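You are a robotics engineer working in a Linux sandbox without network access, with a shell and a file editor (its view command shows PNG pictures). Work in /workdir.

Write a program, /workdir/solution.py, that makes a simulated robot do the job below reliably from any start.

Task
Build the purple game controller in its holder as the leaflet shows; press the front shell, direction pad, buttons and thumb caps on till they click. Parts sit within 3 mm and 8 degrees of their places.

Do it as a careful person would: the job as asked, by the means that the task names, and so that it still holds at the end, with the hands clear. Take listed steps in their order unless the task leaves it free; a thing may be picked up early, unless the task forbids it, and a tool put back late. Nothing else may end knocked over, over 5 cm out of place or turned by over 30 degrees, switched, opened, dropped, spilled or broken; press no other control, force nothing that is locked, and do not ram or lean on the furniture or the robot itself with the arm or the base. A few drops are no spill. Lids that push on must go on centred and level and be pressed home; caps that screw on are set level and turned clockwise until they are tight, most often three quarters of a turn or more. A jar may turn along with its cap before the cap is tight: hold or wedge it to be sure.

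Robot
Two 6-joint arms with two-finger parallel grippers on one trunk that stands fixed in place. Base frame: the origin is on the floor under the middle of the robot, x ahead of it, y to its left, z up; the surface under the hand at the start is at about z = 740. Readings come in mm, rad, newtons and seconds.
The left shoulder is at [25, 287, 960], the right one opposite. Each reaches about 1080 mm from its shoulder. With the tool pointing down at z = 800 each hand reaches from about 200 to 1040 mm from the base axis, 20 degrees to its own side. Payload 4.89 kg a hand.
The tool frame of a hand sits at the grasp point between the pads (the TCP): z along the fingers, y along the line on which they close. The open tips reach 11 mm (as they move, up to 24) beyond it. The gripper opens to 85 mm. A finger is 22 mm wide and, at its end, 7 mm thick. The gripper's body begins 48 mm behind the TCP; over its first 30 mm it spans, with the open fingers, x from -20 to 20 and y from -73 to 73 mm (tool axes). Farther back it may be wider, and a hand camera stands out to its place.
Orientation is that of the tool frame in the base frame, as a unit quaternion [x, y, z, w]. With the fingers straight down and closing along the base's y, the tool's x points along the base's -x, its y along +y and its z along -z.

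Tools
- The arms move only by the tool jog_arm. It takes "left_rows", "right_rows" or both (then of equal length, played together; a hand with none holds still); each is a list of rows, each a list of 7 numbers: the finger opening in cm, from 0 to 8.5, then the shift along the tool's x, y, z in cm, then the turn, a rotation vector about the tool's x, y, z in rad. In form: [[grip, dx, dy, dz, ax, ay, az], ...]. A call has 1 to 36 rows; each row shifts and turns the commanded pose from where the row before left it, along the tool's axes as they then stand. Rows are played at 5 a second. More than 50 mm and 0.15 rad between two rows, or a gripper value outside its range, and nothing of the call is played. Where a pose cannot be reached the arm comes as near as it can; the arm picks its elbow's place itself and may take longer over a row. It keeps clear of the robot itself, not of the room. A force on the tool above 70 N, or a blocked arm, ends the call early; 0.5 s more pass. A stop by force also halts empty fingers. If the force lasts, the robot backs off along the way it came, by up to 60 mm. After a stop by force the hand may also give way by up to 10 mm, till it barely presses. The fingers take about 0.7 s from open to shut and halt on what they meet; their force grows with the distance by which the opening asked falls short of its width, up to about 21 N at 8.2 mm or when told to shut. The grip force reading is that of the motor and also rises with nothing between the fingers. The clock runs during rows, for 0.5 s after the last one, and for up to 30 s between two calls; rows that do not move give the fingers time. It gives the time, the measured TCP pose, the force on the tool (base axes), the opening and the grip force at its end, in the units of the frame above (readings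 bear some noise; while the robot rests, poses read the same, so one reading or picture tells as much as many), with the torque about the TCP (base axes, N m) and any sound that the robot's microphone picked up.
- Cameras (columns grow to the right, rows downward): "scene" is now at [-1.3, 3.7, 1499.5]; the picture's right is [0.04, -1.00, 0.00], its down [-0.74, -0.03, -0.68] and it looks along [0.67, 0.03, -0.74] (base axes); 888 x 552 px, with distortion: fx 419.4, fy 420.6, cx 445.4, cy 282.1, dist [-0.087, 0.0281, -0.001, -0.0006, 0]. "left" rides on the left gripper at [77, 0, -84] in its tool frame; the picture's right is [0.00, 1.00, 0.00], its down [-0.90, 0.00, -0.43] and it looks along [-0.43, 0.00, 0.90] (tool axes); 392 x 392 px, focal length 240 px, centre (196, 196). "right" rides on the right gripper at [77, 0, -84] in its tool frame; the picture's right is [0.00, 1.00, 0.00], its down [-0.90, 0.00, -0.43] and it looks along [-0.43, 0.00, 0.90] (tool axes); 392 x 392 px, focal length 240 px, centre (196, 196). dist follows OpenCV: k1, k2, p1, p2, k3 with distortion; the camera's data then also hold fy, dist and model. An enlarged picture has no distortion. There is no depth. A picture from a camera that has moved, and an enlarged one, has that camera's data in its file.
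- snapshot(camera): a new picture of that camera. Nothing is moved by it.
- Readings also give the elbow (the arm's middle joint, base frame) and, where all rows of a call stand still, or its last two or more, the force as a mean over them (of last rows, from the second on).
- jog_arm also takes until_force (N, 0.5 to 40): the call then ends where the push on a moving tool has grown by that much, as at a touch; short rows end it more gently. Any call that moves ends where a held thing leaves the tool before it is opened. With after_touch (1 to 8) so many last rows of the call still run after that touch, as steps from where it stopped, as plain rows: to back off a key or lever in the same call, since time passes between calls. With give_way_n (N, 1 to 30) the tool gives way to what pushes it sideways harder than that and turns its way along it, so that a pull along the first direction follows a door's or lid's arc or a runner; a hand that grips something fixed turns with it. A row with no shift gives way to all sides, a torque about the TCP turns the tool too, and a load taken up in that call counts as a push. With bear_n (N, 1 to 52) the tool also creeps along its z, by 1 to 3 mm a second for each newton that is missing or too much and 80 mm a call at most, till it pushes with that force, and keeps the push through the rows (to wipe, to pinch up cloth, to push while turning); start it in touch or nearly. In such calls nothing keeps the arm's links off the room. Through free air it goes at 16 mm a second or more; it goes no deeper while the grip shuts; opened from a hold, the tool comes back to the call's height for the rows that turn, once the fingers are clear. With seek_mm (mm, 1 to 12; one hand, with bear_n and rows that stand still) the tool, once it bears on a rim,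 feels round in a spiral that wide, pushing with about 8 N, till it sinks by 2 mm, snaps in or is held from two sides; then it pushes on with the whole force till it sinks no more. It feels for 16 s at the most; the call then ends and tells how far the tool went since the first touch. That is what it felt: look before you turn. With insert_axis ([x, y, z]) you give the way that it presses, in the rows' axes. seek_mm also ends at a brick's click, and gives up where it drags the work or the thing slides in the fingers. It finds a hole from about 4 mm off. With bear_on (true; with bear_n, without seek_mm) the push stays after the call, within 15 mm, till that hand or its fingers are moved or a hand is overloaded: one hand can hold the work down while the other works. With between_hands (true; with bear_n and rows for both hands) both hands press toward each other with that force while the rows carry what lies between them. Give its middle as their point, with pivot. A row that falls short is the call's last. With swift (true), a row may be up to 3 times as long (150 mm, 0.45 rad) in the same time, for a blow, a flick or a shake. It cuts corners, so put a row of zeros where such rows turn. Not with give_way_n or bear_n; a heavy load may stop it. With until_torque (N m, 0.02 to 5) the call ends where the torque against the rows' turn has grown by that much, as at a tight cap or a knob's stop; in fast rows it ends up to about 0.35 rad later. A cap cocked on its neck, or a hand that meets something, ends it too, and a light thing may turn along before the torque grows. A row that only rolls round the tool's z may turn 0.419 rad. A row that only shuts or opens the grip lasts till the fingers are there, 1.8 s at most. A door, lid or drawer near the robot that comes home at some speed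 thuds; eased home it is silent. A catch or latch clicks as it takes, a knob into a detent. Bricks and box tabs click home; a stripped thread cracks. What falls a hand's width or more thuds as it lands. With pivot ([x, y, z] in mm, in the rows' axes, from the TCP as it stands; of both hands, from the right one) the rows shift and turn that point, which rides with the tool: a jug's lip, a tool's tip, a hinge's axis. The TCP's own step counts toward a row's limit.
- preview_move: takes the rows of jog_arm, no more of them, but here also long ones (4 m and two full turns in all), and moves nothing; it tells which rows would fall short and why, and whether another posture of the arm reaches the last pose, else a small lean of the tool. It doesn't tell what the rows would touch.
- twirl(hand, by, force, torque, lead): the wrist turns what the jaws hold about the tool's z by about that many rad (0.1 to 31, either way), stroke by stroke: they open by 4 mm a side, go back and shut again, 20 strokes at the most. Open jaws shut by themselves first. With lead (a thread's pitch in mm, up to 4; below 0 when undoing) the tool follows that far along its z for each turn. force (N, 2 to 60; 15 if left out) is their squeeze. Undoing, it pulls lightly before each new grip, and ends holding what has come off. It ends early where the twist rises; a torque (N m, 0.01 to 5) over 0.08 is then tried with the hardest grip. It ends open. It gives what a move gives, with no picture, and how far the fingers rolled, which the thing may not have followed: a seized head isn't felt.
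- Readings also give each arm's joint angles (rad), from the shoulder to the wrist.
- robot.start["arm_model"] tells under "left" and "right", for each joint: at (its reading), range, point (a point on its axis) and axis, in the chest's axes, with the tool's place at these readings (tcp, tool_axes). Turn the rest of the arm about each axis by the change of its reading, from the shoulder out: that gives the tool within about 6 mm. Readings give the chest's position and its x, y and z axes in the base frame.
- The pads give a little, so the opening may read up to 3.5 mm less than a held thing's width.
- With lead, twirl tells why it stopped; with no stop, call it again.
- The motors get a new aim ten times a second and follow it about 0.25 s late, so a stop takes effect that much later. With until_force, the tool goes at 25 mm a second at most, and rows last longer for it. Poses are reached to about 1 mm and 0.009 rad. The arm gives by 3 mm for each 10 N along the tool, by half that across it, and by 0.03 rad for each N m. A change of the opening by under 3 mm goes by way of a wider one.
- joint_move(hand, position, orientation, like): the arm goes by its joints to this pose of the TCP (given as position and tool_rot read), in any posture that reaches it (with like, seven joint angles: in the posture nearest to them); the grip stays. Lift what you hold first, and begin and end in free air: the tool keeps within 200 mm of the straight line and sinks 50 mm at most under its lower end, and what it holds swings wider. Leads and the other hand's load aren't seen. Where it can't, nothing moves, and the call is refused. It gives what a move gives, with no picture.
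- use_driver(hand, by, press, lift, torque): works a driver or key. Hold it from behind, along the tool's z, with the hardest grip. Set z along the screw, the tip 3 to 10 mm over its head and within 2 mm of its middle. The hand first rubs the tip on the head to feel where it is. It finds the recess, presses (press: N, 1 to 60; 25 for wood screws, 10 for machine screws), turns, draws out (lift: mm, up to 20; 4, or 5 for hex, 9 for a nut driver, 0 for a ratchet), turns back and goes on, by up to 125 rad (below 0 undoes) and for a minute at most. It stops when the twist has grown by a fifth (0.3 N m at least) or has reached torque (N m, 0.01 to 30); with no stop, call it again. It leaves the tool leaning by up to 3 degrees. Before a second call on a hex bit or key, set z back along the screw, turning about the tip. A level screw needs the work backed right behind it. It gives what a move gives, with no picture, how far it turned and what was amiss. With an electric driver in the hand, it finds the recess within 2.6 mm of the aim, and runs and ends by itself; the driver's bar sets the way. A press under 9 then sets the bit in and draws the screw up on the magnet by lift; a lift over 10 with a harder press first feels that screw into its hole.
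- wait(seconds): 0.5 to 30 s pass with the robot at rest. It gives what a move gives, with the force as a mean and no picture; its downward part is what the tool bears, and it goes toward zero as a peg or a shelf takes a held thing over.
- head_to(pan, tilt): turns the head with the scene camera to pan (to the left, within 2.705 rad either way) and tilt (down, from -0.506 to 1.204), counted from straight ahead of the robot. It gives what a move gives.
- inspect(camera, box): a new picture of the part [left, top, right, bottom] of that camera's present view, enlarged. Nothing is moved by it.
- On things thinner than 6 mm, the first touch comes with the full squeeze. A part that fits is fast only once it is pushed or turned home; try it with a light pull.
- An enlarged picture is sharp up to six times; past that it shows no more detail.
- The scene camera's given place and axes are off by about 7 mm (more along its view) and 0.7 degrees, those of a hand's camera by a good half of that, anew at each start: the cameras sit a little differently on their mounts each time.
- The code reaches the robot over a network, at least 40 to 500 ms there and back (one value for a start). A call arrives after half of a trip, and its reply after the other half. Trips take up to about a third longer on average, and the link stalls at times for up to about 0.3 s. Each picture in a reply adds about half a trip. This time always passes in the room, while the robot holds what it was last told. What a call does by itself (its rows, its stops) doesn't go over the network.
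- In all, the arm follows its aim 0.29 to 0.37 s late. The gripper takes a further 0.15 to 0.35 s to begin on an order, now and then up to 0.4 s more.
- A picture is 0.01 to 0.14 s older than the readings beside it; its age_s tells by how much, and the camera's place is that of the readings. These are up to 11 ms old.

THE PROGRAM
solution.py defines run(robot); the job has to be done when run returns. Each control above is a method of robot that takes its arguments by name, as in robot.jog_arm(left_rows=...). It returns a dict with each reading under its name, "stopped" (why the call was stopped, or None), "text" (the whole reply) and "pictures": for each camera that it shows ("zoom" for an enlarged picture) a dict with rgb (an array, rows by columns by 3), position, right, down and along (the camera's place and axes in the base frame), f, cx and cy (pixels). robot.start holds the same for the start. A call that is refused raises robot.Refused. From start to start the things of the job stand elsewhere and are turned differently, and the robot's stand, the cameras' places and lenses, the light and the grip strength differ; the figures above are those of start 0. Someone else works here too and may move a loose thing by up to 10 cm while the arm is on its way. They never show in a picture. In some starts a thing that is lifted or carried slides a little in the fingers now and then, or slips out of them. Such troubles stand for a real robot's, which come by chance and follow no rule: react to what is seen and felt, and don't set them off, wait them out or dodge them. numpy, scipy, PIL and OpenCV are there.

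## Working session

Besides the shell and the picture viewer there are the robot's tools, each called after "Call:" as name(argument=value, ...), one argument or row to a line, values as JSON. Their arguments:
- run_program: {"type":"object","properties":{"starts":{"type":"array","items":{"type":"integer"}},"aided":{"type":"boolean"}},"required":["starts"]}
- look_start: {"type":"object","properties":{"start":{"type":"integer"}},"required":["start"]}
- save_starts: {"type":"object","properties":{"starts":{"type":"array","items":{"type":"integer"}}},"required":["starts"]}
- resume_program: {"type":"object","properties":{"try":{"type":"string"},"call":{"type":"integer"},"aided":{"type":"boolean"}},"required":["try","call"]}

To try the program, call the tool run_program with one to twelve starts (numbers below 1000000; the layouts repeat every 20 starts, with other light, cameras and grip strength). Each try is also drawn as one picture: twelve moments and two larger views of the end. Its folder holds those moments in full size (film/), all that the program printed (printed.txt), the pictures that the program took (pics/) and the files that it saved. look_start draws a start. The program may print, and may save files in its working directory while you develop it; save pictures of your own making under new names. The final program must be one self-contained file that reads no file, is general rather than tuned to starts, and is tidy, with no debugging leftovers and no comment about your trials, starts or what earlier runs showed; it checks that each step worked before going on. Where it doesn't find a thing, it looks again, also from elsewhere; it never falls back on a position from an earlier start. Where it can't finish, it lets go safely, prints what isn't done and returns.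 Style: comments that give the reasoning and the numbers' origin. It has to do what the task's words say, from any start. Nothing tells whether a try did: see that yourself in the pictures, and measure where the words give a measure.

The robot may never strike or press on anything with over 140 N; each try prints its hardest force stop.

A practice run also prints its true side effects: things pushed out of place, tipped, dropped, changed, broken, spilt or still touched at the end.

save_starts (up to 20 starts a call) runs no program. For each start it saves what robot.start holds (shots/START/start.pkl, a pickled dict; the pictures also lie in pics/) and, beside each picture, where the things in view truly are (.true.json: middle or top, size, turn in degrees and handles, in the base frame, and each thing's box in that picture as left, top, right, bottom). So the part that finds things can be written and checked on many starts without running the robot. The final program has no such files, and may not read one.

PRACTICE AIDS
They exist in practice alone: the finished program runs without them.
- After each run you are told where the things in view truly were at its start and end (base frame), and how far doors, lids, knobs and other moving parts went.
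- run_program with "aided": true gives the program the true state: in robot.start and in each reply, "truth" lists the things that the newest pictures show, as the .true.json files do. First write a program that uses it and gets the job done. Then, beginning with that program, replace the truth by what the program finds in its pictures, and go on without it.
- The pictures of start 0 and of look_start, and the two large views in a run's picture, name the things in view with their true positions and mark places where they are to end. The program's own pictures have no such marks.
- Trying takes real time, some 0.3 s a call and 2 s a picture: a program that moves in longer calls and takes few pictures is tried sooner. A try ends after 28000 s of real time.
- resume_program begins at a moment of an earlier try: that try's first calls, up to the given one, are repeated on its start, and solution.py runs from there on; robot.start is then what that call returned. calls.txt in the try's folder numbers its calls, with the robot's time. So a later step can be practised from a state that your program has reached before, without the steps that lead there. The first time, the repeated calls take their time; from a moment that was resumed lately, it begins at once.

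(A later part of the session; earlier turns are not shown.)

```bash
cd /workdir && cat build.sh && wc -l src/*.py dev/*.py
```

```text
#!/bin/sh
cd /workdir; cat src/*.py > tmp/plain.py; cat src/*.py "$@" > solution.py; python3 -m py_compile solution.py; cd tmp; python3 -c "import plain"
    83 src/a_base.py
   221 src/b_shapes.py
   240 src/c_vision.py
   179 src/d_arm.py
    76 src/e_calib.py
   134 src/f_survey.py
   108 src/g_parts.py
   467 src/h_job.py
    36 dev/cal0.py
    58 dev/cal1.py
    13 dev/cal2.py
    14 dev/cal3.py
    64 dev/cal4.py
    22 dev/cal5.py
    26 dev/cal6.py
    40 dev/collect.py
     9 dev/data.py
    64 dev/debug.py
    30 dev/drop.py
    82 dev/exp1.py
    25 dev/exp2.py
    27 dev/motor_data.py
    15 dev/stats.py
    17 dev/t1.py
    17 dev/t10.py
    15 dev/t11.py
    22 dev/t12.py
    33 dev/t13.py
    12 dev/t14.py
    37 dev/t15.py
    18 dev/t16.py
    36 dev/t17.py
    13 dev/t18.py
    13 dev/t19.py
    12 dev/t2.py
    20 dev/t3.py
    12 dev/t4.py
    15 dev/t5.py
    22 dev/t6.py
    14 dev/t7.py
    27 dev/t8.py
    14 dev/t9.py
    14 dev/util.py
    30 dev/views.py
    36 dev/x0.py
  2482 total
```

```bash
cd /workdir && cat src/a_base.py src/b_shapes.py
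```

```text
"""Builds the purple game controller in its holder, in the order of the leaflet.

The head camera finds the parts. Each hand camera is calibrated on the holder and then measures a
part on the table, in the fingers and in its place, by laying the edges of a model over the picture.
Every approach is guarded by force, and every step is checked before the next one begins.

Lengths are in mm, angles in rad, forces in N. A pose is a 4 x 4 matrix in the base frame. A part's
own frame has its origin under its middle, x to the right and y to the top of the leaflet's view
"from above", and z up. The sizes of the parts were measured in calibrated hand camera pictures.
"""
import itertools
from contextlib import suppress
from dataclasses import dataclass, field, replace

import cv2
import numpy as np
from scipy import ndimage
from scipy.interpolate import CubicSpline
from scipy.spatial.transform import Rotation

TABLE = 740.0
UP = np.array([0.0, 0.0, 1.0])
DEG = np.pi / 180


# ---------------------------------------------------------------------------------------- geometry

def shift(x=0.0, y=0.0, z=0.0):
    pose = np.eye(4)
    pose[:3, 3] = x, y, z
    return pose


def turn(x=0.0, y=0.0, z=0.0):
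    pose = np.eye(4)
    pose[:3, :3] = Rotation.from_rotvec([x, y, z]).as_matrix()
    return pose


def frame(position, axes):
    pose = shift(*position)
    pose[:3, :3] = axes[:3, :3]
    return pose


def inverse(pose):
    return frame(-pose[:3, 3] @ pose[:3, :3], pose.T)


def apply(pose, points):
    return np.asarray(points, float) @ pose[:3, :3].T + pose[:3, 3]


def rotvec(pose):
    return Rotation.from_matrix(pose[:3, :3]).as_rotvec()


def heading(pose):
    """The turn about the vertical that is left of a pose once its tilt is taken out."""
    return np.arctan2(pose[1, 0] - pose[0, 1], pose[0, 0] + pose[1, 1])


def tilt(pose):
    return np.arccos(np.clip(pose[2, 2], -1, 1))


def wrap(angle, period=2 * np.pi):
    return (angle + period / 2) % period - period / 2


def length(vectors):
    return np.linalg.norm(vectors, axis=-1)


def unit(vectors):
    return vectors / np.maximum(length(vectors), 1e-9)[..., None]


def apart(a, b):
    """The level distance of two poses."""
    return length(a[:2, 3] - b[:2, 3])


# ------------------------------------------------------------------------------ models of the parts

# An edge sample: its place, its direction, the side that is "out", the normals of the two faces
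# that meet there, whether it also shows inside the silhouette, and the mix of red, green and blue
# that grows outward across it (all zero where any change of colour will do).
EDGE = np.dtype([("at", float, 3), ("along", float, 3), ("out", float, 3), ("faces", float, (2, 3)),
                 ("crease", bool), ("mix", float, 3)])
ANY = (0, 0, 0)
DARK_INSIDE = (0.58, 0.58, 0.58)
PURPLE_INSIDE = (-0.6, 2.0, -1.4)
PALE_INSIDE = (-1.2, 0, 0)


def samples(at, along, out, face_a, face_b, crease, mix):
    edges = np.zeros(len(at), EDGE)
    edges["at"], edges["along"], edges["out"] = at, along, out
    edges["faces"][:, 0], edges["faces"][:, 1] = face_a, face_b
    edges["crease"], edges["mix"] = crease, mix
    return edges


def between(a, b, spacing):
    count = max(1, round(length(b - a) / spacing))
    return a + (b - a) * ((np.arange(count) + 0.5) / count)[:, None]


def circle(radius, x=0.0, y=0.0, sides=32):
    angles = np.arange(sides) * 2 * np.pi / sides
    return radius / np.cos(np.pi / sides) * np.c_[np.cos(angles), np.sin(angles)] + (x, y)


def rectangle(half_x, half_y, x=0.0, y=0.0):
    return np.array([(1, -1), (1, 1), (-1, 1), (-1, -1)]) * (half_x, half_y) + (x, y)


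def cross(arm, half_width, x=0.0, y=0.0):
    corners = np.array([arm - 1j * half_width, arm + 1j * half_width, half_width * (1 + 1j)])
    corners = np.concatenate([corners * 1j ** k for k in range(4)])
    return np.c_[corners.real + x, corners.imag + y]


def sides_of(outline):
    """Corners, side directions and outward normals of a counterclockwise outline."""
    corners = np.c_[outline, np.zeros(len(outline))]
    along = unit(np.roll(corners, -1, 0) - corners)
    return corners, along, np.cross(along, UP)


def body(outline, profile, creases=(), spacing=1.5, mix=ANY):
    """The edges of an outline that is swept along a profile of (inset, z) from bottom to top."""
    corners, along, out = sides_of(outline)
    before = np.roll(out, 1, 0)
    mitre = (out + before) / (1 + (out * before).sum(1))[:, None]
    rings = [corners - inset * mitre + z * UP for inset, z in profile]
    walls = [unit(out * rise + UP * inset) for inset, rise in np.diff(profile, axis=0)]
    faces = [0 * out - UP] + walls + [0 * out + UP]
    edges = []
    for (k, ring), i in itertools.product(enumerate(rings), range(len(corners))):
        below, above = faces[k][i], faces[k + 1][i]
        at = between(ring[i], ring[(i + 1) % len(ring)], spacing)
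        edges.append(samples(at, along[i], below + above, below, above, k in creases, mix))
        if k < len(walls) and length(rings[k + 1][i] - ring[i]) > spacing:
            end, beside = rings[k + 1][i], walls[k][i - 1]
            edges.append(samples(between(ring[i], end, spacing), unit(end - ring[i]),
                                 above + beside, above, beside, False, mix))
    return np.concatenate(edges)


def mark(outline, z, mix, spacing=1.5, wall=0):
    """The edges of a figure on a level face. With a wall below it that faces out (1) or into a
    hole (-1), only the stretch that hides this wall counts: there the contrast is certain."""
    corners, along, out = sides_of(outline)
    ends = np.roll(corners, -1, 0)
    return np.concatenate([samples(between(a, b, spacing) + z * UP, t, n, UP,
                                   wall * n if wall else UP, not wall, mix)
                           for a, b, t, n in zip(corners, ends, along, out)])


def shell_outline(inset=0.0):
    """The outline that both shells share: a spline through points of its right half."""
    half = np.array([(0, -10.9), (10, -10.9), (19.8, -11.0), (27.7, -11.5), (35.0, -13.7),
                     (41.0, -19.3), (46.4, -27.7), (51.7, -39.6), (58.6, -48.6), (67.3, -51.1),
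                     (75.2, -48.5), (80.9, -40.6), (82.7, -29.8), (82.0, -14.9), (79.8, 3.0),
                     (76.4, 20.8), (72.9, 33.6), (68.5, 42.7), (61.5, 48.7), (53.5, 51.6),
                     (45.5, 52.1), (37.5, 52.0), (30.4, 50.3), (23.6, 48.0), (17.8, 47.4),
                     (10, 47.1), (0, 47.1)])
    points = np.vstack([half, half[-2::-1] * (-1, 1)])
    run = np.r_[0, np.cumsum(length(np.diff(points, axis=0)))]
    spline, steps = CubicSpline(run / run[-1], points, bc_type="periodic"), np.arange(200) / 200
    return spline(steps) + inset * unit(spline(steps, 1))[:, ::-1] * (-1, 1)


@dataclass(eq=False)
class Shape:
    edges: np.ndarray
    outline: np.ndarray      # seen from above
    height: float
    period: float            # the turn after which it looks the same; 0 for a round part
    solids: tuple = ()       # what hides its own edges: (x, y, half x, half y or None, z0, z1)
    patches: tuple = ()      # what colours it shows: (colour, points)

    @property
    def radius(self):
        return length(self.outline).max()

    @property
    def large(self):
        return self.radius > 50

    @property
    def middle(self):
        return UP * self.height / 2

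    def contains(self, points):
        inside = np.zeros(points.shape[:-1], bool)
        for x, y, half_x, half_y, low, high in self.solids:
            dx, dy, z = points[..., 0] - x, points[..., 1] - y, points[..., 2]
            within = (np.hypot(dx, dy) < half_x if half_y is None
                      else (abs(dx) < half_x) & (abs(dy) < half_y))
            inside |= within & (z > low) & (z < high)
        return inside


def patch(colour, outline, z):
    return colour, np.c_[outline, np.full(len(outline), z)]


# Holes in the front shell; the colours are those of the leaflet's view from above.
BUTTON_HOLES = {"white": (0, 30.1), "yellow": (36.5, 24.1), "pink": (49, 11.6),
                "teal": (61.5, 24.1), "orange": (49, 36.6)}
STICK_HOLES = ((-23, 6.6), (23, 6.6))
PAD_HOLE = (-49, 24.1)
MOTOR_RINGS = ((-65, -29), (65, -29))
LEDGE = 22.8     # the back shell's rim, on which the front shell comes to sit, over the table
LIP = 26.3       # the top of the raised lip inside that rim
SHELL = 15.8     # the height of the front shell


def holder_shape():
    """The back shell with its rim, posts and battery bay; its frame lies on the table below it."""
    edges = [mark(shell_outline(), LEDGE, PURPLE_INSIDE, 3, wall=1)]
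    for side in (-1, 1):
        edges += [mark(circle(3.65, side * 48.05, y, 12), 18.6, PALE_INSIDE, 2, wall=-1) for y in (5, 31)]
        edges += [mark(rectangle(1.25, 17.3, side * 24.05, 18), 12.3, PALE_INSIDE, 3, wall=-1)]
    patches = [patch("purple", shell_outline(2.5)[::5], LEDGE + 1),
               patch("grey black", rectangle(25, 8, 0, -45), 5)]
    return Shape(np.concatenate(edges), rectangle(98.4, 64.2, 0, 2.8), LIP, 2 * np.pi, patches=patches)


def front_shape():
    holes = ([circle(6.3, *at, sides=24) for at in BUTTON_HOLES.values()]
             + [circle(11.4, *at, sides=40) for at in STICK_HOLES] + [cross(14.3, 4.83, *PAD_HOLE)])
    foot = mark(shell_outline(0.3)[::2], 0, PURPLE_INSIDE, 6, wall=-1)
    edges = [mark(hole, SHELL, DARK_INSIDE, wall=-1) for hole in holes] + [foot]
    patches = [patch("purple", shell_outline(6)[::5], SHELL)]
    return Shape(np.concatenate(edges), shell_outline(), SHELL, 2 * np.pi, patches=patches)


def board_shape():
    outline = rectangle(56, 21)
    edges = [body(outline, [(0, 0), (0, 1.7)], spacing=4),
             mark(rectangle(8, 6.95, 0, -4.95), 4.2, ANY, 2.5, wall=1),        # metal can
             mark(rectangle(5, 4.6, -25, 13.5), 2.7, ANY, 2.5, wall=1)]        # chip
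    edges += [mark(circle(3.86, x, 13.05, 16), 2.0, PALE_INSIDE) for x in (-48, 48)]   # gold rings
    edges += [mark(circle(1.44, x, y, 6), 4.25, DARK_INSIDE) for x, y in            # switches
              ((0, 12.05), (-40, 6.05), (-49, -2.9), (36.5, 6.05), (52, 6.05), (49, -6.45))]
    edges += [mark(rectangle(6.67, 6.6, x, -11.4), 12.7, ANY, 2.5) for x in (-23, 23)]   # sticks
    solids = [solid for x in (-23, 23) for solid in
              ((x, -11.4, 6.5, 6.5, 1.7, 12.5), (x - 1, -10, 9, 11.5, 1.9, 10))]
    green = np.array([(x, 18) for x in (-38, -14, -7, 7, 15, 25, 35)]
                     + [(x, -15) for x in (-50, -42, 0, 38, 50)] + [(15, 10), (25, 10), (-12, 8)])
    return Shape(np.concatenate(edges), outline, 20, 2 * np.pi, solids, [patch("green", green, 1.7)])


def battery_shape():
    outline = rectangle(21.95, 13.95)
    edges = [body(outline, [(0.4, 0), (0, 0.6), (0, 8.1), (0.5, 8.8)], spacing=2),
             mark(rectangle(20.1, 8.4, 0, -3.6), 9, PALE_INSIDE, 2)]
    patches = [patch("blue", np.array([(x, 9.5) for x in (2, 7, 12, 17)]), 9),
               patch("white", rectangle(18.5, 7, 0, -3.6), 9)]
    return Shape(np.concatenate(edges), outline, 9, 2 * np.pi, patches=patches)


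def motor_shape():
    """A can with a black band at its foot and a half-moon weight on its +y side."""
    angles = np.linspace(0, np.pi, 10)
    weight = np.vstack([9.95 * np.c_[np.cos(angles), np.sin(angles)], (-2.7, -2), (2.7, -2)])
    edges = [body(circle(10.95), [(1.4, 0), (0, 1.2), (0, 4.5), (0, 18), (0.7, 18.7)], (1, 2, 3)),
             body(weight, [(0, 19.9), (0, 24.55)], (0, 1), spacing=1)]
    solids = [(0, 0, 10.3, None, 0.3, 18.1), (0, 3, 8, 3, 20.3, 24.1), (0, 4, 5.5, None, 20.3, 24.1)]
    return Shape(np.concatenate(edges), circle(11), 24.6, 2 * np.pi, solids,
                 [patch("grey black white table", circle(5, sides=8), 8)])


def pad_shape():
    """Like a button, it has a wide bevel at its foot and a narrow one at its top."""
    outline = cross(14, 4.4)
    edges = body(outline, [(1.4, 0), (0, 1.55), (0, 13), (0.8, 14)], spacing=1.2)
    solids = [(0, 0, 13.5, 4, 1.4, 13.2), (0, 0, 4, 13.5, 1.4, 13.2)]
    return Shape(edges, outline, 14, np.pi / 2, solids, [patch("black", cross(10, 1.5), 14)])


def button_shape(colour):
    edges = body(circle(5.95), [(1.35, 0), (0, 1.65), (0, 12.9), (0.25, 13.45), (0.95, 14)], spacing=0.8)
    return Shape(edges, circle(6), 14, 0, patches=[patch(colour, circle(3, sides=8), 14)])


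def cap_shape():
    """A skirt, a neck and a head."""
    edges = body(circle(10.15), [(0, 0), (0, 1.2), (1.95, 4.4), (4.3, 6.1), (6.05, 7.7), (6.1, 10.9),
                                 (1.15, 12.2), (0.7, 13.2), (0.7, 18.05), (1.65, 19.05)], (0,))
    solids = [(0, 0, 8.9, None, 12.5, 18.4), (0, 0, 9, None, 0.3, 2.5), (0, 0, 3.6, None, 2, 14),
              (0, 0, 7.4, None, 2, 4.6)]
    return Shape(edges, circle(10), 19, 0, solids, [patch("white", circle(6.5, sides=8), 19)])


HOLDER, FRONT, BOARD, BATTERY = holder_shape(), front_shape(), board_shape(), battery_shape()
MOTOR, PAD, CAP = motor_shape(), pad_shape(), cap_shape()
BUTTONS = {colour: button_shape(colour) for colour in BUTTON_HOLES}
```

```bash
cd /workdir && cat src/c_vision.py src/d_arm.py
```

```text
# ----------------------------------------------------------------------------------------- pictures

def fingertip(opening):
    """How far the tips reach beyond the TCP; they swing on an arc (felt on the table)."""
    return float(np.interp(opening, (0, 12, 20, 28, 45, 60, 72, 85),
                           (23.9, 24.2, 24.0, 23.5, 21.8, 19.0, 15.8, 11.0)))


def camera_pose(picture):
    axes = np.column_stack([picture["right"], picture["down"], picture["along"]])
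    return frame(picture["position"], Rotation.from_matrix(axes).as_matrix())


@dataclass(eq=False)
class View:
    """A picture without distortion; for a hand camera also the tool's pose and opening."""
    rgb: np.ndarray
    camera: np.ndarray
    focal: float
    centre: tuple
    tool: np.ndarray = None
    opening: float = 0.0

    @property
    def eye(self):
        return self.camera[:3, 3]

    def project(self, points):
        local = apply(inverse(self.camera), points)
        return self.focal * local[..., :2] / local[..., 2:] + self.centre - 0.5

    def on_level(self, pixels, z):
        flat = (np.asarray(pixels, float) + 0.5 - self.centre) / self.focal
        rays = flat @ self.camera[:3, :2].T + self.camera[:3, 2]
        return self.eye + rays * ((z - self.eye[2]) / rays[..., 2:])

    def pixel_size(self, point):
        return (point - self.eye) @ self.camera[:3, 2] / self.focal

    def sample(self, points, image=None):
        """The picture's values at a grid (rows x columns x 3) of points."""
        image = np.asarray(self.rgb, np.float32) if image is None else image
        return cv2.remap(image, self.project(points).astype(np.float32), None, cv2.INTER_LINEAR,
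                         borderMode=cv2.BORDER_REPLICATE)

    def shows(self, points):
        """Which points lie in the picture and not behind a finger."""
        pixels = self.project(points)
        shown = ((pixels > 3) & (pixels < np.array(self.rgb.shape[1::-1]) - 4)).all(-1)
        if self.tool is not None:
            eye, ends = apply(inverse(self.tool), self.eye), apply(inverse(self.tool), points)
            inner, tip = self.opening / 2 + 0.3, fingertip(self.opening)
            for side, (half, thick, end) in itertools.product(
                    (-1, 1), ((11.5, 7, tip - 4), (8.5, 7, tip + 0.5), (8, 14, tip - 5), (20, 35, tip - 36))):
                corners = np.array([(-half, side * inner, -60), (half, side * (inner + thick), end)])
                meets = (corners[:, None] - eye) / (ends - eye + 1e-9)
                shown &= meets.min(0).max(-1) > np.minimum(meets.max(0).min(-1), 1)
        return shown


def edges_in_sight(view, shape, pose):
    """The edge samples that the camera sees: their numbers, their places, their directions, and
    the outward directions square to both the edge and the line of sight."""
    edges = shape.edges
    sight = unit(apply(inverse(pose), view.eye) - edges["at"])
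    facing = (np.einsum("nij,nj->ni", edges["faces"], sight) > 0).sum(1)
    index = np.flatnonzero((facing == 1) | ((facing == 2) & edges["crease"]))
    ray = edges["at"][index, None] + sight[index, None] * np.geomspace(0.7, 40, 24)[:, None]
    index = index[~shape.contains(ray).any(1) & view.shows(apply(pose, edges["at"][index]))]
    edges, axes = edges[index], pose[:3, :3].T
    across = unit(np.cross(edges["along"], sight[index]))
    across *= np.where((across * edges["out"]).sum(1) < 0, -1, 1)[:, None]
    return index, apply(pose, edges["at"]), edges["along"] @ axes, across @ axes


def match_edges(view, shape, pose, reach):
    """Looks up to `reach` mm to both sides of each model edge for an edge in the picture. Gives the
    samples' places, their outward directions, the offsets found and a trust from 0 to 1."""
    index, at, along, across = edges_in_sight(view, shape, pose)
    if not len(index):
        return at, across, np.zeros(0), np.zeros(0)
    pixel = view.pixel_size(at.mean(0))
    reach = max(reach, 1.5 * pixel)
    count = int(2 * reach / pixel) + 5
    offsets = np.arange(-count, count + 1) * pixel / 2
    line = at[:, None] + across[:, None] * offsets[:, None]
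    image = np.asarray(view.rgb, np.float32)
    colours = sum(view.sample(line + k * pixel * along[:, None], image) for k in (-1.5, 0, 1.5)) / 3
    slope = 2 * ndimage.gaussian_filter1d(colours, 1.6, axis=1, order=1)       # grey levels a pixel
    mix = shape.edges["mix"][index]
    strength = np.where(mix.any(1)[:, None], np.einsum("nsc,nc->ns", slope, mix), length(slope))
    left, mid, right = strength[:, :-2], strength[:, 1:-1], strength[:, 2:]
    nearness = np.maximum(1 - 0.5 * (offsets[1:-1] / reach) ** 2, 0) * (abs(offsets[1:-1]) <= reach)
    merit = np.sqrt(np.maximum(mid, 0)) * ((mid >= left) & (mid > right)) * nearness
    best = np.arange(len(at)), merit.argmax(1)
    left, mid, right = left[best], mid[best], right[best]
    found = offsets[1:-1][best[1]] + pixel / 4 * (left - right) / np.minimum(left - 2 * mid + right, -1e-6)
    # The grain gives slopes of up to 2 grey levels a pixel; 6 is a sure edge.
    trust = np.clip((mid - 2) / 4, 0, 1) * (merit[best] > 0)
    return at, across, np.where(trust > 0, found, 0), trust


@dataclass(eq=False)
class Fit:
    pose: np.ndarray
    support: float       # the share of the model's edges in sight that the pictures bear out
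    count: int = 1       # how many edge samples are in sight


# How far a pose may be from its guess: shifts along x, y, z and turns about them.
ON_TABLE = np.array([20, 20, 1e-3, 1e-5, 1e-5, 0.5])
ASLANT = np.array([20, 20, 2, 0.5, 0.5, 0.5])
FREE = np.array([20, 20, 20, 0.5, 0.5, 0.5])
IN_FINGERS = np.array([1, 0.5, 0.1, 0.002, 0.003, 0.1])      # in the tool's axes


def motion_terms(at, across, axes):
    """How far edges move along `across` when their body shifts along and turns about these axes."""
    return np.c_[across @ axes[:3, :3], np.cross(at - axes[:3, 3], across) @ axes[:3, :3]]


def fit(views, shape, guess, slack=ON_TABLE, axes=np.eye(4), reach=1.5):
    """Moves a model till its edges lie on those of the pictures (robust least squares)."""
    pivot = frame(apply(guess, shape.middle), axes)
    pixel = min(view.pixel_size(pivot[:3, 3]) for view in views)
    finest = max(0.4, 1.5 * pixel)
    pose, total = guess, np.zeros(6)
    for span in np.r_[np.geomspace(max(reach, finest), finest, 5), finest]:
        at, across, offset, trust = map(np.concatenate, zip(
            *(match_edges(view, shape, pose, span) for view in views)))
        if len(at) < 12:
            return Fit(guess, 0.0)
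        terms, step = motion_terms(at, across, pivot), np.zeros(6)
        stiffness = np.diag(1 / np.square(slack, dtype=float))
        if not shape.period:         # a round part's turn about its own axis cannot be seen
            spin = np.r_[0, 0, 0, pose[:3, 2] @ axes[:3, :3]]
            stiffness = stiffness + 1e4 * np.outer(spin, spin)
        for scale in (span, span / 2, span / 3, span / 4):
            weights = trust / (1 + ((offset - terms @ step) / scale) ** 2) / finest ** 2
            step = np.linalg.solve((terms.T * weights) @ terms + stiffness,
                                   (terms.T * weights) @ offset - stiffness @ total)
        total += step
        pose = pivot @ shift(*step[:3]) @ turn(*step[3:]) @ inverse(pivot) @ pose
        pivot = pivot @ shift(*step[:3])
    return Fit(pose, np.mean(trust * np.exp(-((offset - terms @ step) / (0.8 * finest)) ** 2)), len(at))


def search(view, shape, guesses, radius, keep=3):
    """Slides the model's edges over the picture, up to `radius` mm round each of the guesses, and
    gives the poses at which most of them meet an edge of the same direction."""
    middle = apply(guesses[0], shape.middle)
    cell = max(shape.radius / 32, 0.45, view.pixel_size(middle))
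    scale = view.pixel_size(middle) / cell
    span = int(radius / cell) + 1
    half = span + int(1.5 * (shape.radius + shape.height / 2) / cell) + 3
    corner = view.project(middle) - half / scale
    smooth = cv2.GaussianBlur(view.rgb, (0, 0), 0.5 / scale) if scale < 0.9 else view.rgb
    small = cv2.warpAffine(smooth, np.c_[np.eye(2) / scale, corner], (2 * half + 1,) * 2,
                           flags=cv2.INTER_LINEAR | cv2.WARP_INVERSE_MAP,
                           borderMode=cv2.BORDER_REPLICATE).astype(np.float32)
    dx, dy = cv2.Sobel(small, -1, 1, 0) / 8, cv2.Sobel(small, -1, 0, 1) / 8
    whole = np.hypot(length(dx), length(dy)) + 1e-3
    maps = []
    for angle in np.arange(12) * np.pi / 12:
        slope = length(dx * np.cos(angle) + dy * np.sin(angle))
        maps.append((slope / whole) ** 6 * slope ** 2 / (slope ** 2 + 6 ** 2))
    found = []
    for guess in guesses:
        _, at, along, _ = edges_in_sight(view, shape, guess)
        if len(at) < 12:
            continue
        pixels = view.project(at)
        run = view.project(at + 0.1 * along) - pixels
        bins = np.round(np.arctan2(run[:, 0], -run[:, 1]) * 12 / np.pi).astype(int) % 12
        cells = np.clip(np.round((pixels - corner) * scale).astype(int), span, 2 * half - span)
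        score = sum(maps[k][v - span:v + span + 1, u - span:u + span + 1]
                    for k, (u, v) in zip(bins, cells)) / len(at)
        row, column = np.unravel_index(score.argmax(), score.shape)
        centre = at.mean(0)
        moved = view.on_level(view.project(centre) + (np.array([column, row]) - span) / scale, centre[2])
        found.append((score.max(), shift(*moved - centre) @ guess))
    return [pose for _, pose in sorted(found, key=lambda one: -one[0])[:keep]]


def turned(pose, shape, within=np.pi):
    """The pose turned about its own axis in steps that move the part's rim by about two search cells."""
    step = 4 * DEG if shape.radius > 20 else 7.5 * DEG
    count = int(min(within, shape.period / 2) / step + 1e-6)
    return [pose @ turn(z=k * step) for k in range(-count, count + 1)]


def best_of(fits):
    """Of two fits that are borne out equally well, the one that explains more edges is better."""
    return max(fits, key=lambda one: one.support * one.count ** 0.15, default=Fit(np.eye(4), 0.0))


def locate(view, shape, guesses, radius):
    """Finds a part that stands on the table."""
    return best_of(fit([view], shape, pose, reach=max(1.0, shape.radius / 20))
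                   for pose in search(view, shape, guesses, radius))


def settle(views, shape, guesses, slack, reach):
    """The best pose that grows out of some rough guesses."""
    rough = [fit(views, shape, guess, slack, reach=reach) for guess in guesses]
    return best_of(fit(views, shape, one.pose, slack) for one in rough)


def locate_propped(views, shape, guess, slack=FREE):
    """Finds a large part that may lie aslant on something, or up to 14 mm higher than guessed. It is
    so wide that one close picture shows its height and tilt. The guess may be end for end."""
    level = shift(*guess[:2, 3], max(guess[2, 3], TABLE + 8)) @ turn(z=heading(guess))
    lies = [guess, shift(z=6) @ level] + [level @ turn(a * DEG, b * DEG)
                                          for a in range(-24, 25, 8) for b in range(-14, 15, 7)]
    guesses = [pose for lie in lies for end in (0, np.pi)
               for pose in turned(lie @ turn(z=end), shape, 9 * DEG)]
    return settle(views, shape, search(views[0], shape, guesses, 25, keep=6), slack, reach=4)


def locate_fallen(views, shape, middles):
    """Finds a small part in any attitude, with its middle near one of the given points."""
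    spins = np.arange(0, shape.period or 1, min(shape.period / 2, np.pi / 2) or 1)
    lies = turned(np.eye(4), shape) + turned(turn(x=np.pi), shape)
    for lean, spin in itertools.product(np.arange(1, 8) * np.pi / 8, spins):
        yaws = np.linspace(0, 2 * np.pi, round(20 * np.sin(lean)), endpoint=False)
        lies += [turn(z=yaw) @ turn(x=lean) @ turn(z=spin) for yaw in yaws]
    guesses = []
    for view, middle in itertools.product(views, middles):
        poses = [shift(*middle) @ lie @ shift(*-shape.middle) for lie in lies]
        guesses += search(view, shape, poses, 12, keep=8)
    return settle(views, shape, guesses, FREE, reach=2.5)


def either_end_up(views, shape, pose):
    """Settles which end of a part is its top, and its turn about its axis."""
    ends = pose, pose @ shift(z=shape.height) @ turn(x=np.pi)
    return best_of(fit(views, shape, guess, FREE) for end in ends for view in views
                   for guess in search(view, shape, turned(end, shape), 2))


# --------------------------------------------------------------------------------------------- arms

DOWN = np.diag([-1.0, 1.0, -1.0, 1.0])      # fingers down, the hand camera on the robot's side
# The hand camera in the tool frame, as the pictures' data give it; calibration finds the rest.
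MOUNT = frame((76.8, 0, -84.4), np.array([[0, -0.9026, -0.4305], [1, 0, 0], [0, -0.4305, 0.9026]]))
CRUISE = TABLE + 105     # a held part hangs up to 38 below the TCP; the whole controller is 53 high
STILL = np.zeros(6)


class Trouble(Exception):
    """A step did not work out; the message tells what was seen or felt."""


class Touch(Trouble):
    """A guarded move has met something."""


def upright(position, yaw):
    return shift(*position) @ turn(z=yaw) @ DOWN


def at_height(pose, z):
    return shift(z=z - pose[2, 3]) @ pose


def facing(point, yaw, lean, distance, aside=0.0):
    """The tool's pose from which its camera looks at a point."""
    axes = upright((0, 0, 0), yaw) @ turn(y=lean)
    return shift(*point - apply(axes @ MOUNT, (0, -aside * distance, distance))) @ axes


class Link:
    """Passes calls on to the robot, and keeps the newest readings and what has been heard."""

    def __init__(self, robot):
        self.robot, self.readings = robot, dict(robot.start)
        self.clicked = False         # a part has snapped in
        self.popped = False          # a part has come off again

    def __call__(self, control, **arguments):
        try:
            reply = getattr(self.robot, control)(**arguments)
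        except self.robot.Refused as refusal:
            raise Trouble(f"{control} was refused: {refusal}") from refusal
        self.readings.update(reply)
        heard = str(reply.get("heard"))
        self.clicked |= "snap" in heard or "click" in heard
        self.popped |= "pop" in heard
        return reply


class Arm:
    def __init__(self, link, side):
        start = link.robot.start
        self.link, self.side = link, side
        self.sign = 1 if side == "left" else -1
        self.base = np.add(start["arm_model"][side]["point"][0], start["chest position"])
        # The camera's place in the pictures' data is off by a steady millimetre from the readings.
        self.offset = (self.pose @ MOUNT)[:3, 3] - start["pictures"][side]["position"]
        self.camera_error = np.eye(4)
        self.opening = 85.0          # as last ordered

    def reading(self, name):
        return np.array(self.link.readings[f"{self.side}_{name}"], float)

    @property
    def width(self):
        return float(self.reading("width"))

    @property
    def pose(self):
        return frame(self.reading("position"), Rotation.from_quat(self.reading("tool_rot")).as_matrix())

    def posture(self, pose):
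        """The heading of the arm's plane, the span of its two long links and the wrist's roll.
        From arm_model: the wrist lies 242 behind the TCP, 134 beside that plane and 100 beyond
        the forearm's end."""
        wrist = pose[:3, 3] - 242 * pose[:3, 2] - self.base
        plane = (np.arctan2(wrist[1], wrist[0])
                 + self.sign * np.arcsin(134 / max(length(wrist[:2]), 134)))
        across = np.array([-np.sin(plane), np.cos(plane), 0])
        ahead = unit(np.cross(pose[:3, 2], across))
        span = length(wrist + self.sign * 134 * across - 100 * ahead)
        return plane, span, np.arctan2(-ahead @ pose[:3, 1], -ahead @ pose[:3, 0])

    def reaches(self, pose):
        """The long links measure 425 + 392 and the wrist rolls 2.97 either way; keep a margin."""
        return all(200 < span < 810 and abs(roll) < 2.85
                   for _, span, roll in map(self.posture, (pose, at_height(pose, CRUISE))))

    def way(self, start, goal, step):
        """Poses along a straight line. The yaw goes round the side on which the wrist has no stop."""
        yaws, leans = [], []
        for pose in (start, goal):
            plane = self.posture(pose)[0]
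            yaws.append(plane + wrap(heading(pose @ DOWN) - plane))
            leans.append(rotvec(turn(z=-yaws[-1]) @ pose @ DOWN))
        travel, yaw, lean = goal[:3, 3] - start[:3, 3], yaws[1] - yaws[0], leans[1] - leans[0]
        count = int(max(length(travel) / step, (abs(yaw) + length(lean)) / 0.145)) + 1
        return [shift(*start[:3, 3] + t * travel) @ turn(z=yaws[0] + t * yaw)
                @ turn(*leans[0] + t * lean) @ DOWN for t in np.arange(1, count + 1) / count]

    def play(self, rows, **options):
        """Plays rows given in mm and rad. No move is meant to be cut short."""
        rows = [[float(v) for v in (self.opening / 10, *row[:3] / 10, *row[3:])] for row in rows]
        for first in range(0, len(rows), 36):
            reply = self.link("jog_arm", **{f"{self.side}_rows": rows[first:first + 36]}, **options)
            if "as much as was asked" in str(reply["stopped"]):
                raise Touch("the hand met something on its way")
            if reply["stopped"]:
                raise Trouble(f"the arm {reply['stopped']}")

    def move(self, *goals, step=35.0, **options):
        """Goes through the goals, `step` mm a row. A resting row lets the lagging arm arrive."""
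        poses = [self.pose]
        for goal in goals:
            poses += self.way(poses[-1], goal, step)
        steps = [inverse(a) @ b for a, b in zip(poses, poses[1:])]
        self.play([np.r_[one[:3, 3], rotvec(one)] for one in steps] + [STILL], **options)
        if length(self.pose[:3, 3] - goals[-1][:3, 3]) > 12:
            raise Trouble(f"the {self.side} arm fell short of its aim")

    def lower(self, goal):
        """A slow approach that ends in trouble at a touch of 5 N, ten times the readings' noise."""
        self.move(goal, step=5, until_force=5)

    def rise(self):
        if self.pose[2, 3] < CRUISE - 5:
            self.move(at_height(self.pose, CRUISE), step=20)

    def travel(self, goal, step=35.0):
        """Goes straight up, across above everything on the table, and straight down."""
        corners = [at_height(pose, CRUISE) for pose in (self.pose, goal) if pose[2, 3] < CRUISE - 5]
        self.move(*corners, goal, step=step)

    def park(self):
        """Here the arm is out of the other's way and out of the head camera's view of the work."""
        home = upright((400, self.sign * 520, 1000), 0)
        if apart(self.pose, home) > 20:
            self.travel(home, step=48)

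    def trim(self, goal):
        """Jogged moves end up to 2 mm astray; a short move by the joints ends within half a mm."""
        reply = self.link("joint_move", hand=self.side, position=goal[:3, 3].tolist(),
                          orientation=Rotation.from_matrix(goal[:3, :3]).as_quat().tolist(),
                          like=self.reading("joint angles").tolist())
        if reply["stopped"]:
            raise Trouble(f"the arm {reply['stopped']}")

    def aim(self, goal, point):
        """Brings a point of the tool frame still nearer to its place. The arm moves in steps of
        1 mm and 0.5 degrees, so what is left is made up by leaning the tool by about a degree."""
        self.trim(goal)
        miss = (apply(goal, point) - apply(self.pose, point)) * (1, 1, 0)
        if length(miss) > 0.25:
            lean = np.clip(np.cross(miss, UP) / point[2], -1.25 * DEG, 1.25 * DEG)
            self.trim(frame(self.pose[:3, 3], turn(*lean) @ self.pose))

    def bear(self, force, depth=0.0, hold=0):
        """Creeps along the tool by `depth`, unless something bears the force sooner, and pushes on
        for `hold` rows. Creeping keeps its line; in free air it makes 0.42 mm a row and newton."""
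        self.play([STILL] * max(1, round(depth / (0.42 * force)) + hold), bear_n=force)

    def grip(self, opening):
        self.opening = opening
        self.play([STILL] * 3)

    def look(self, point, size):
        """An enlarged picture that spans `size` mm round a point."""
        x, y, z = apply(inverse(self.pose @ MOUNT @ self.camera_error), point)
        half = np.clip(120 * size / z, 33, 196)          # 33 px give the sharpest, sixfold picture
        u, v = np.clip(196 + 240 * np.array([x, y]) / z, half, 392 - half)
        box = [int(round(edge)) for edge in (u - half, v - half, u + half, v + half)]
        picture = self.link("inspect", camera=self.side, box=box)["pictures"]["zoom"]
        camera = shift(*self.offset) @ camera_pose(picture)
        return View(picture["rgb"], camera @ self.camera_error, picture["f"],
                    (picture["cx"], picture["cy"]), camera @ inverse(MOUNT), self.width)
```

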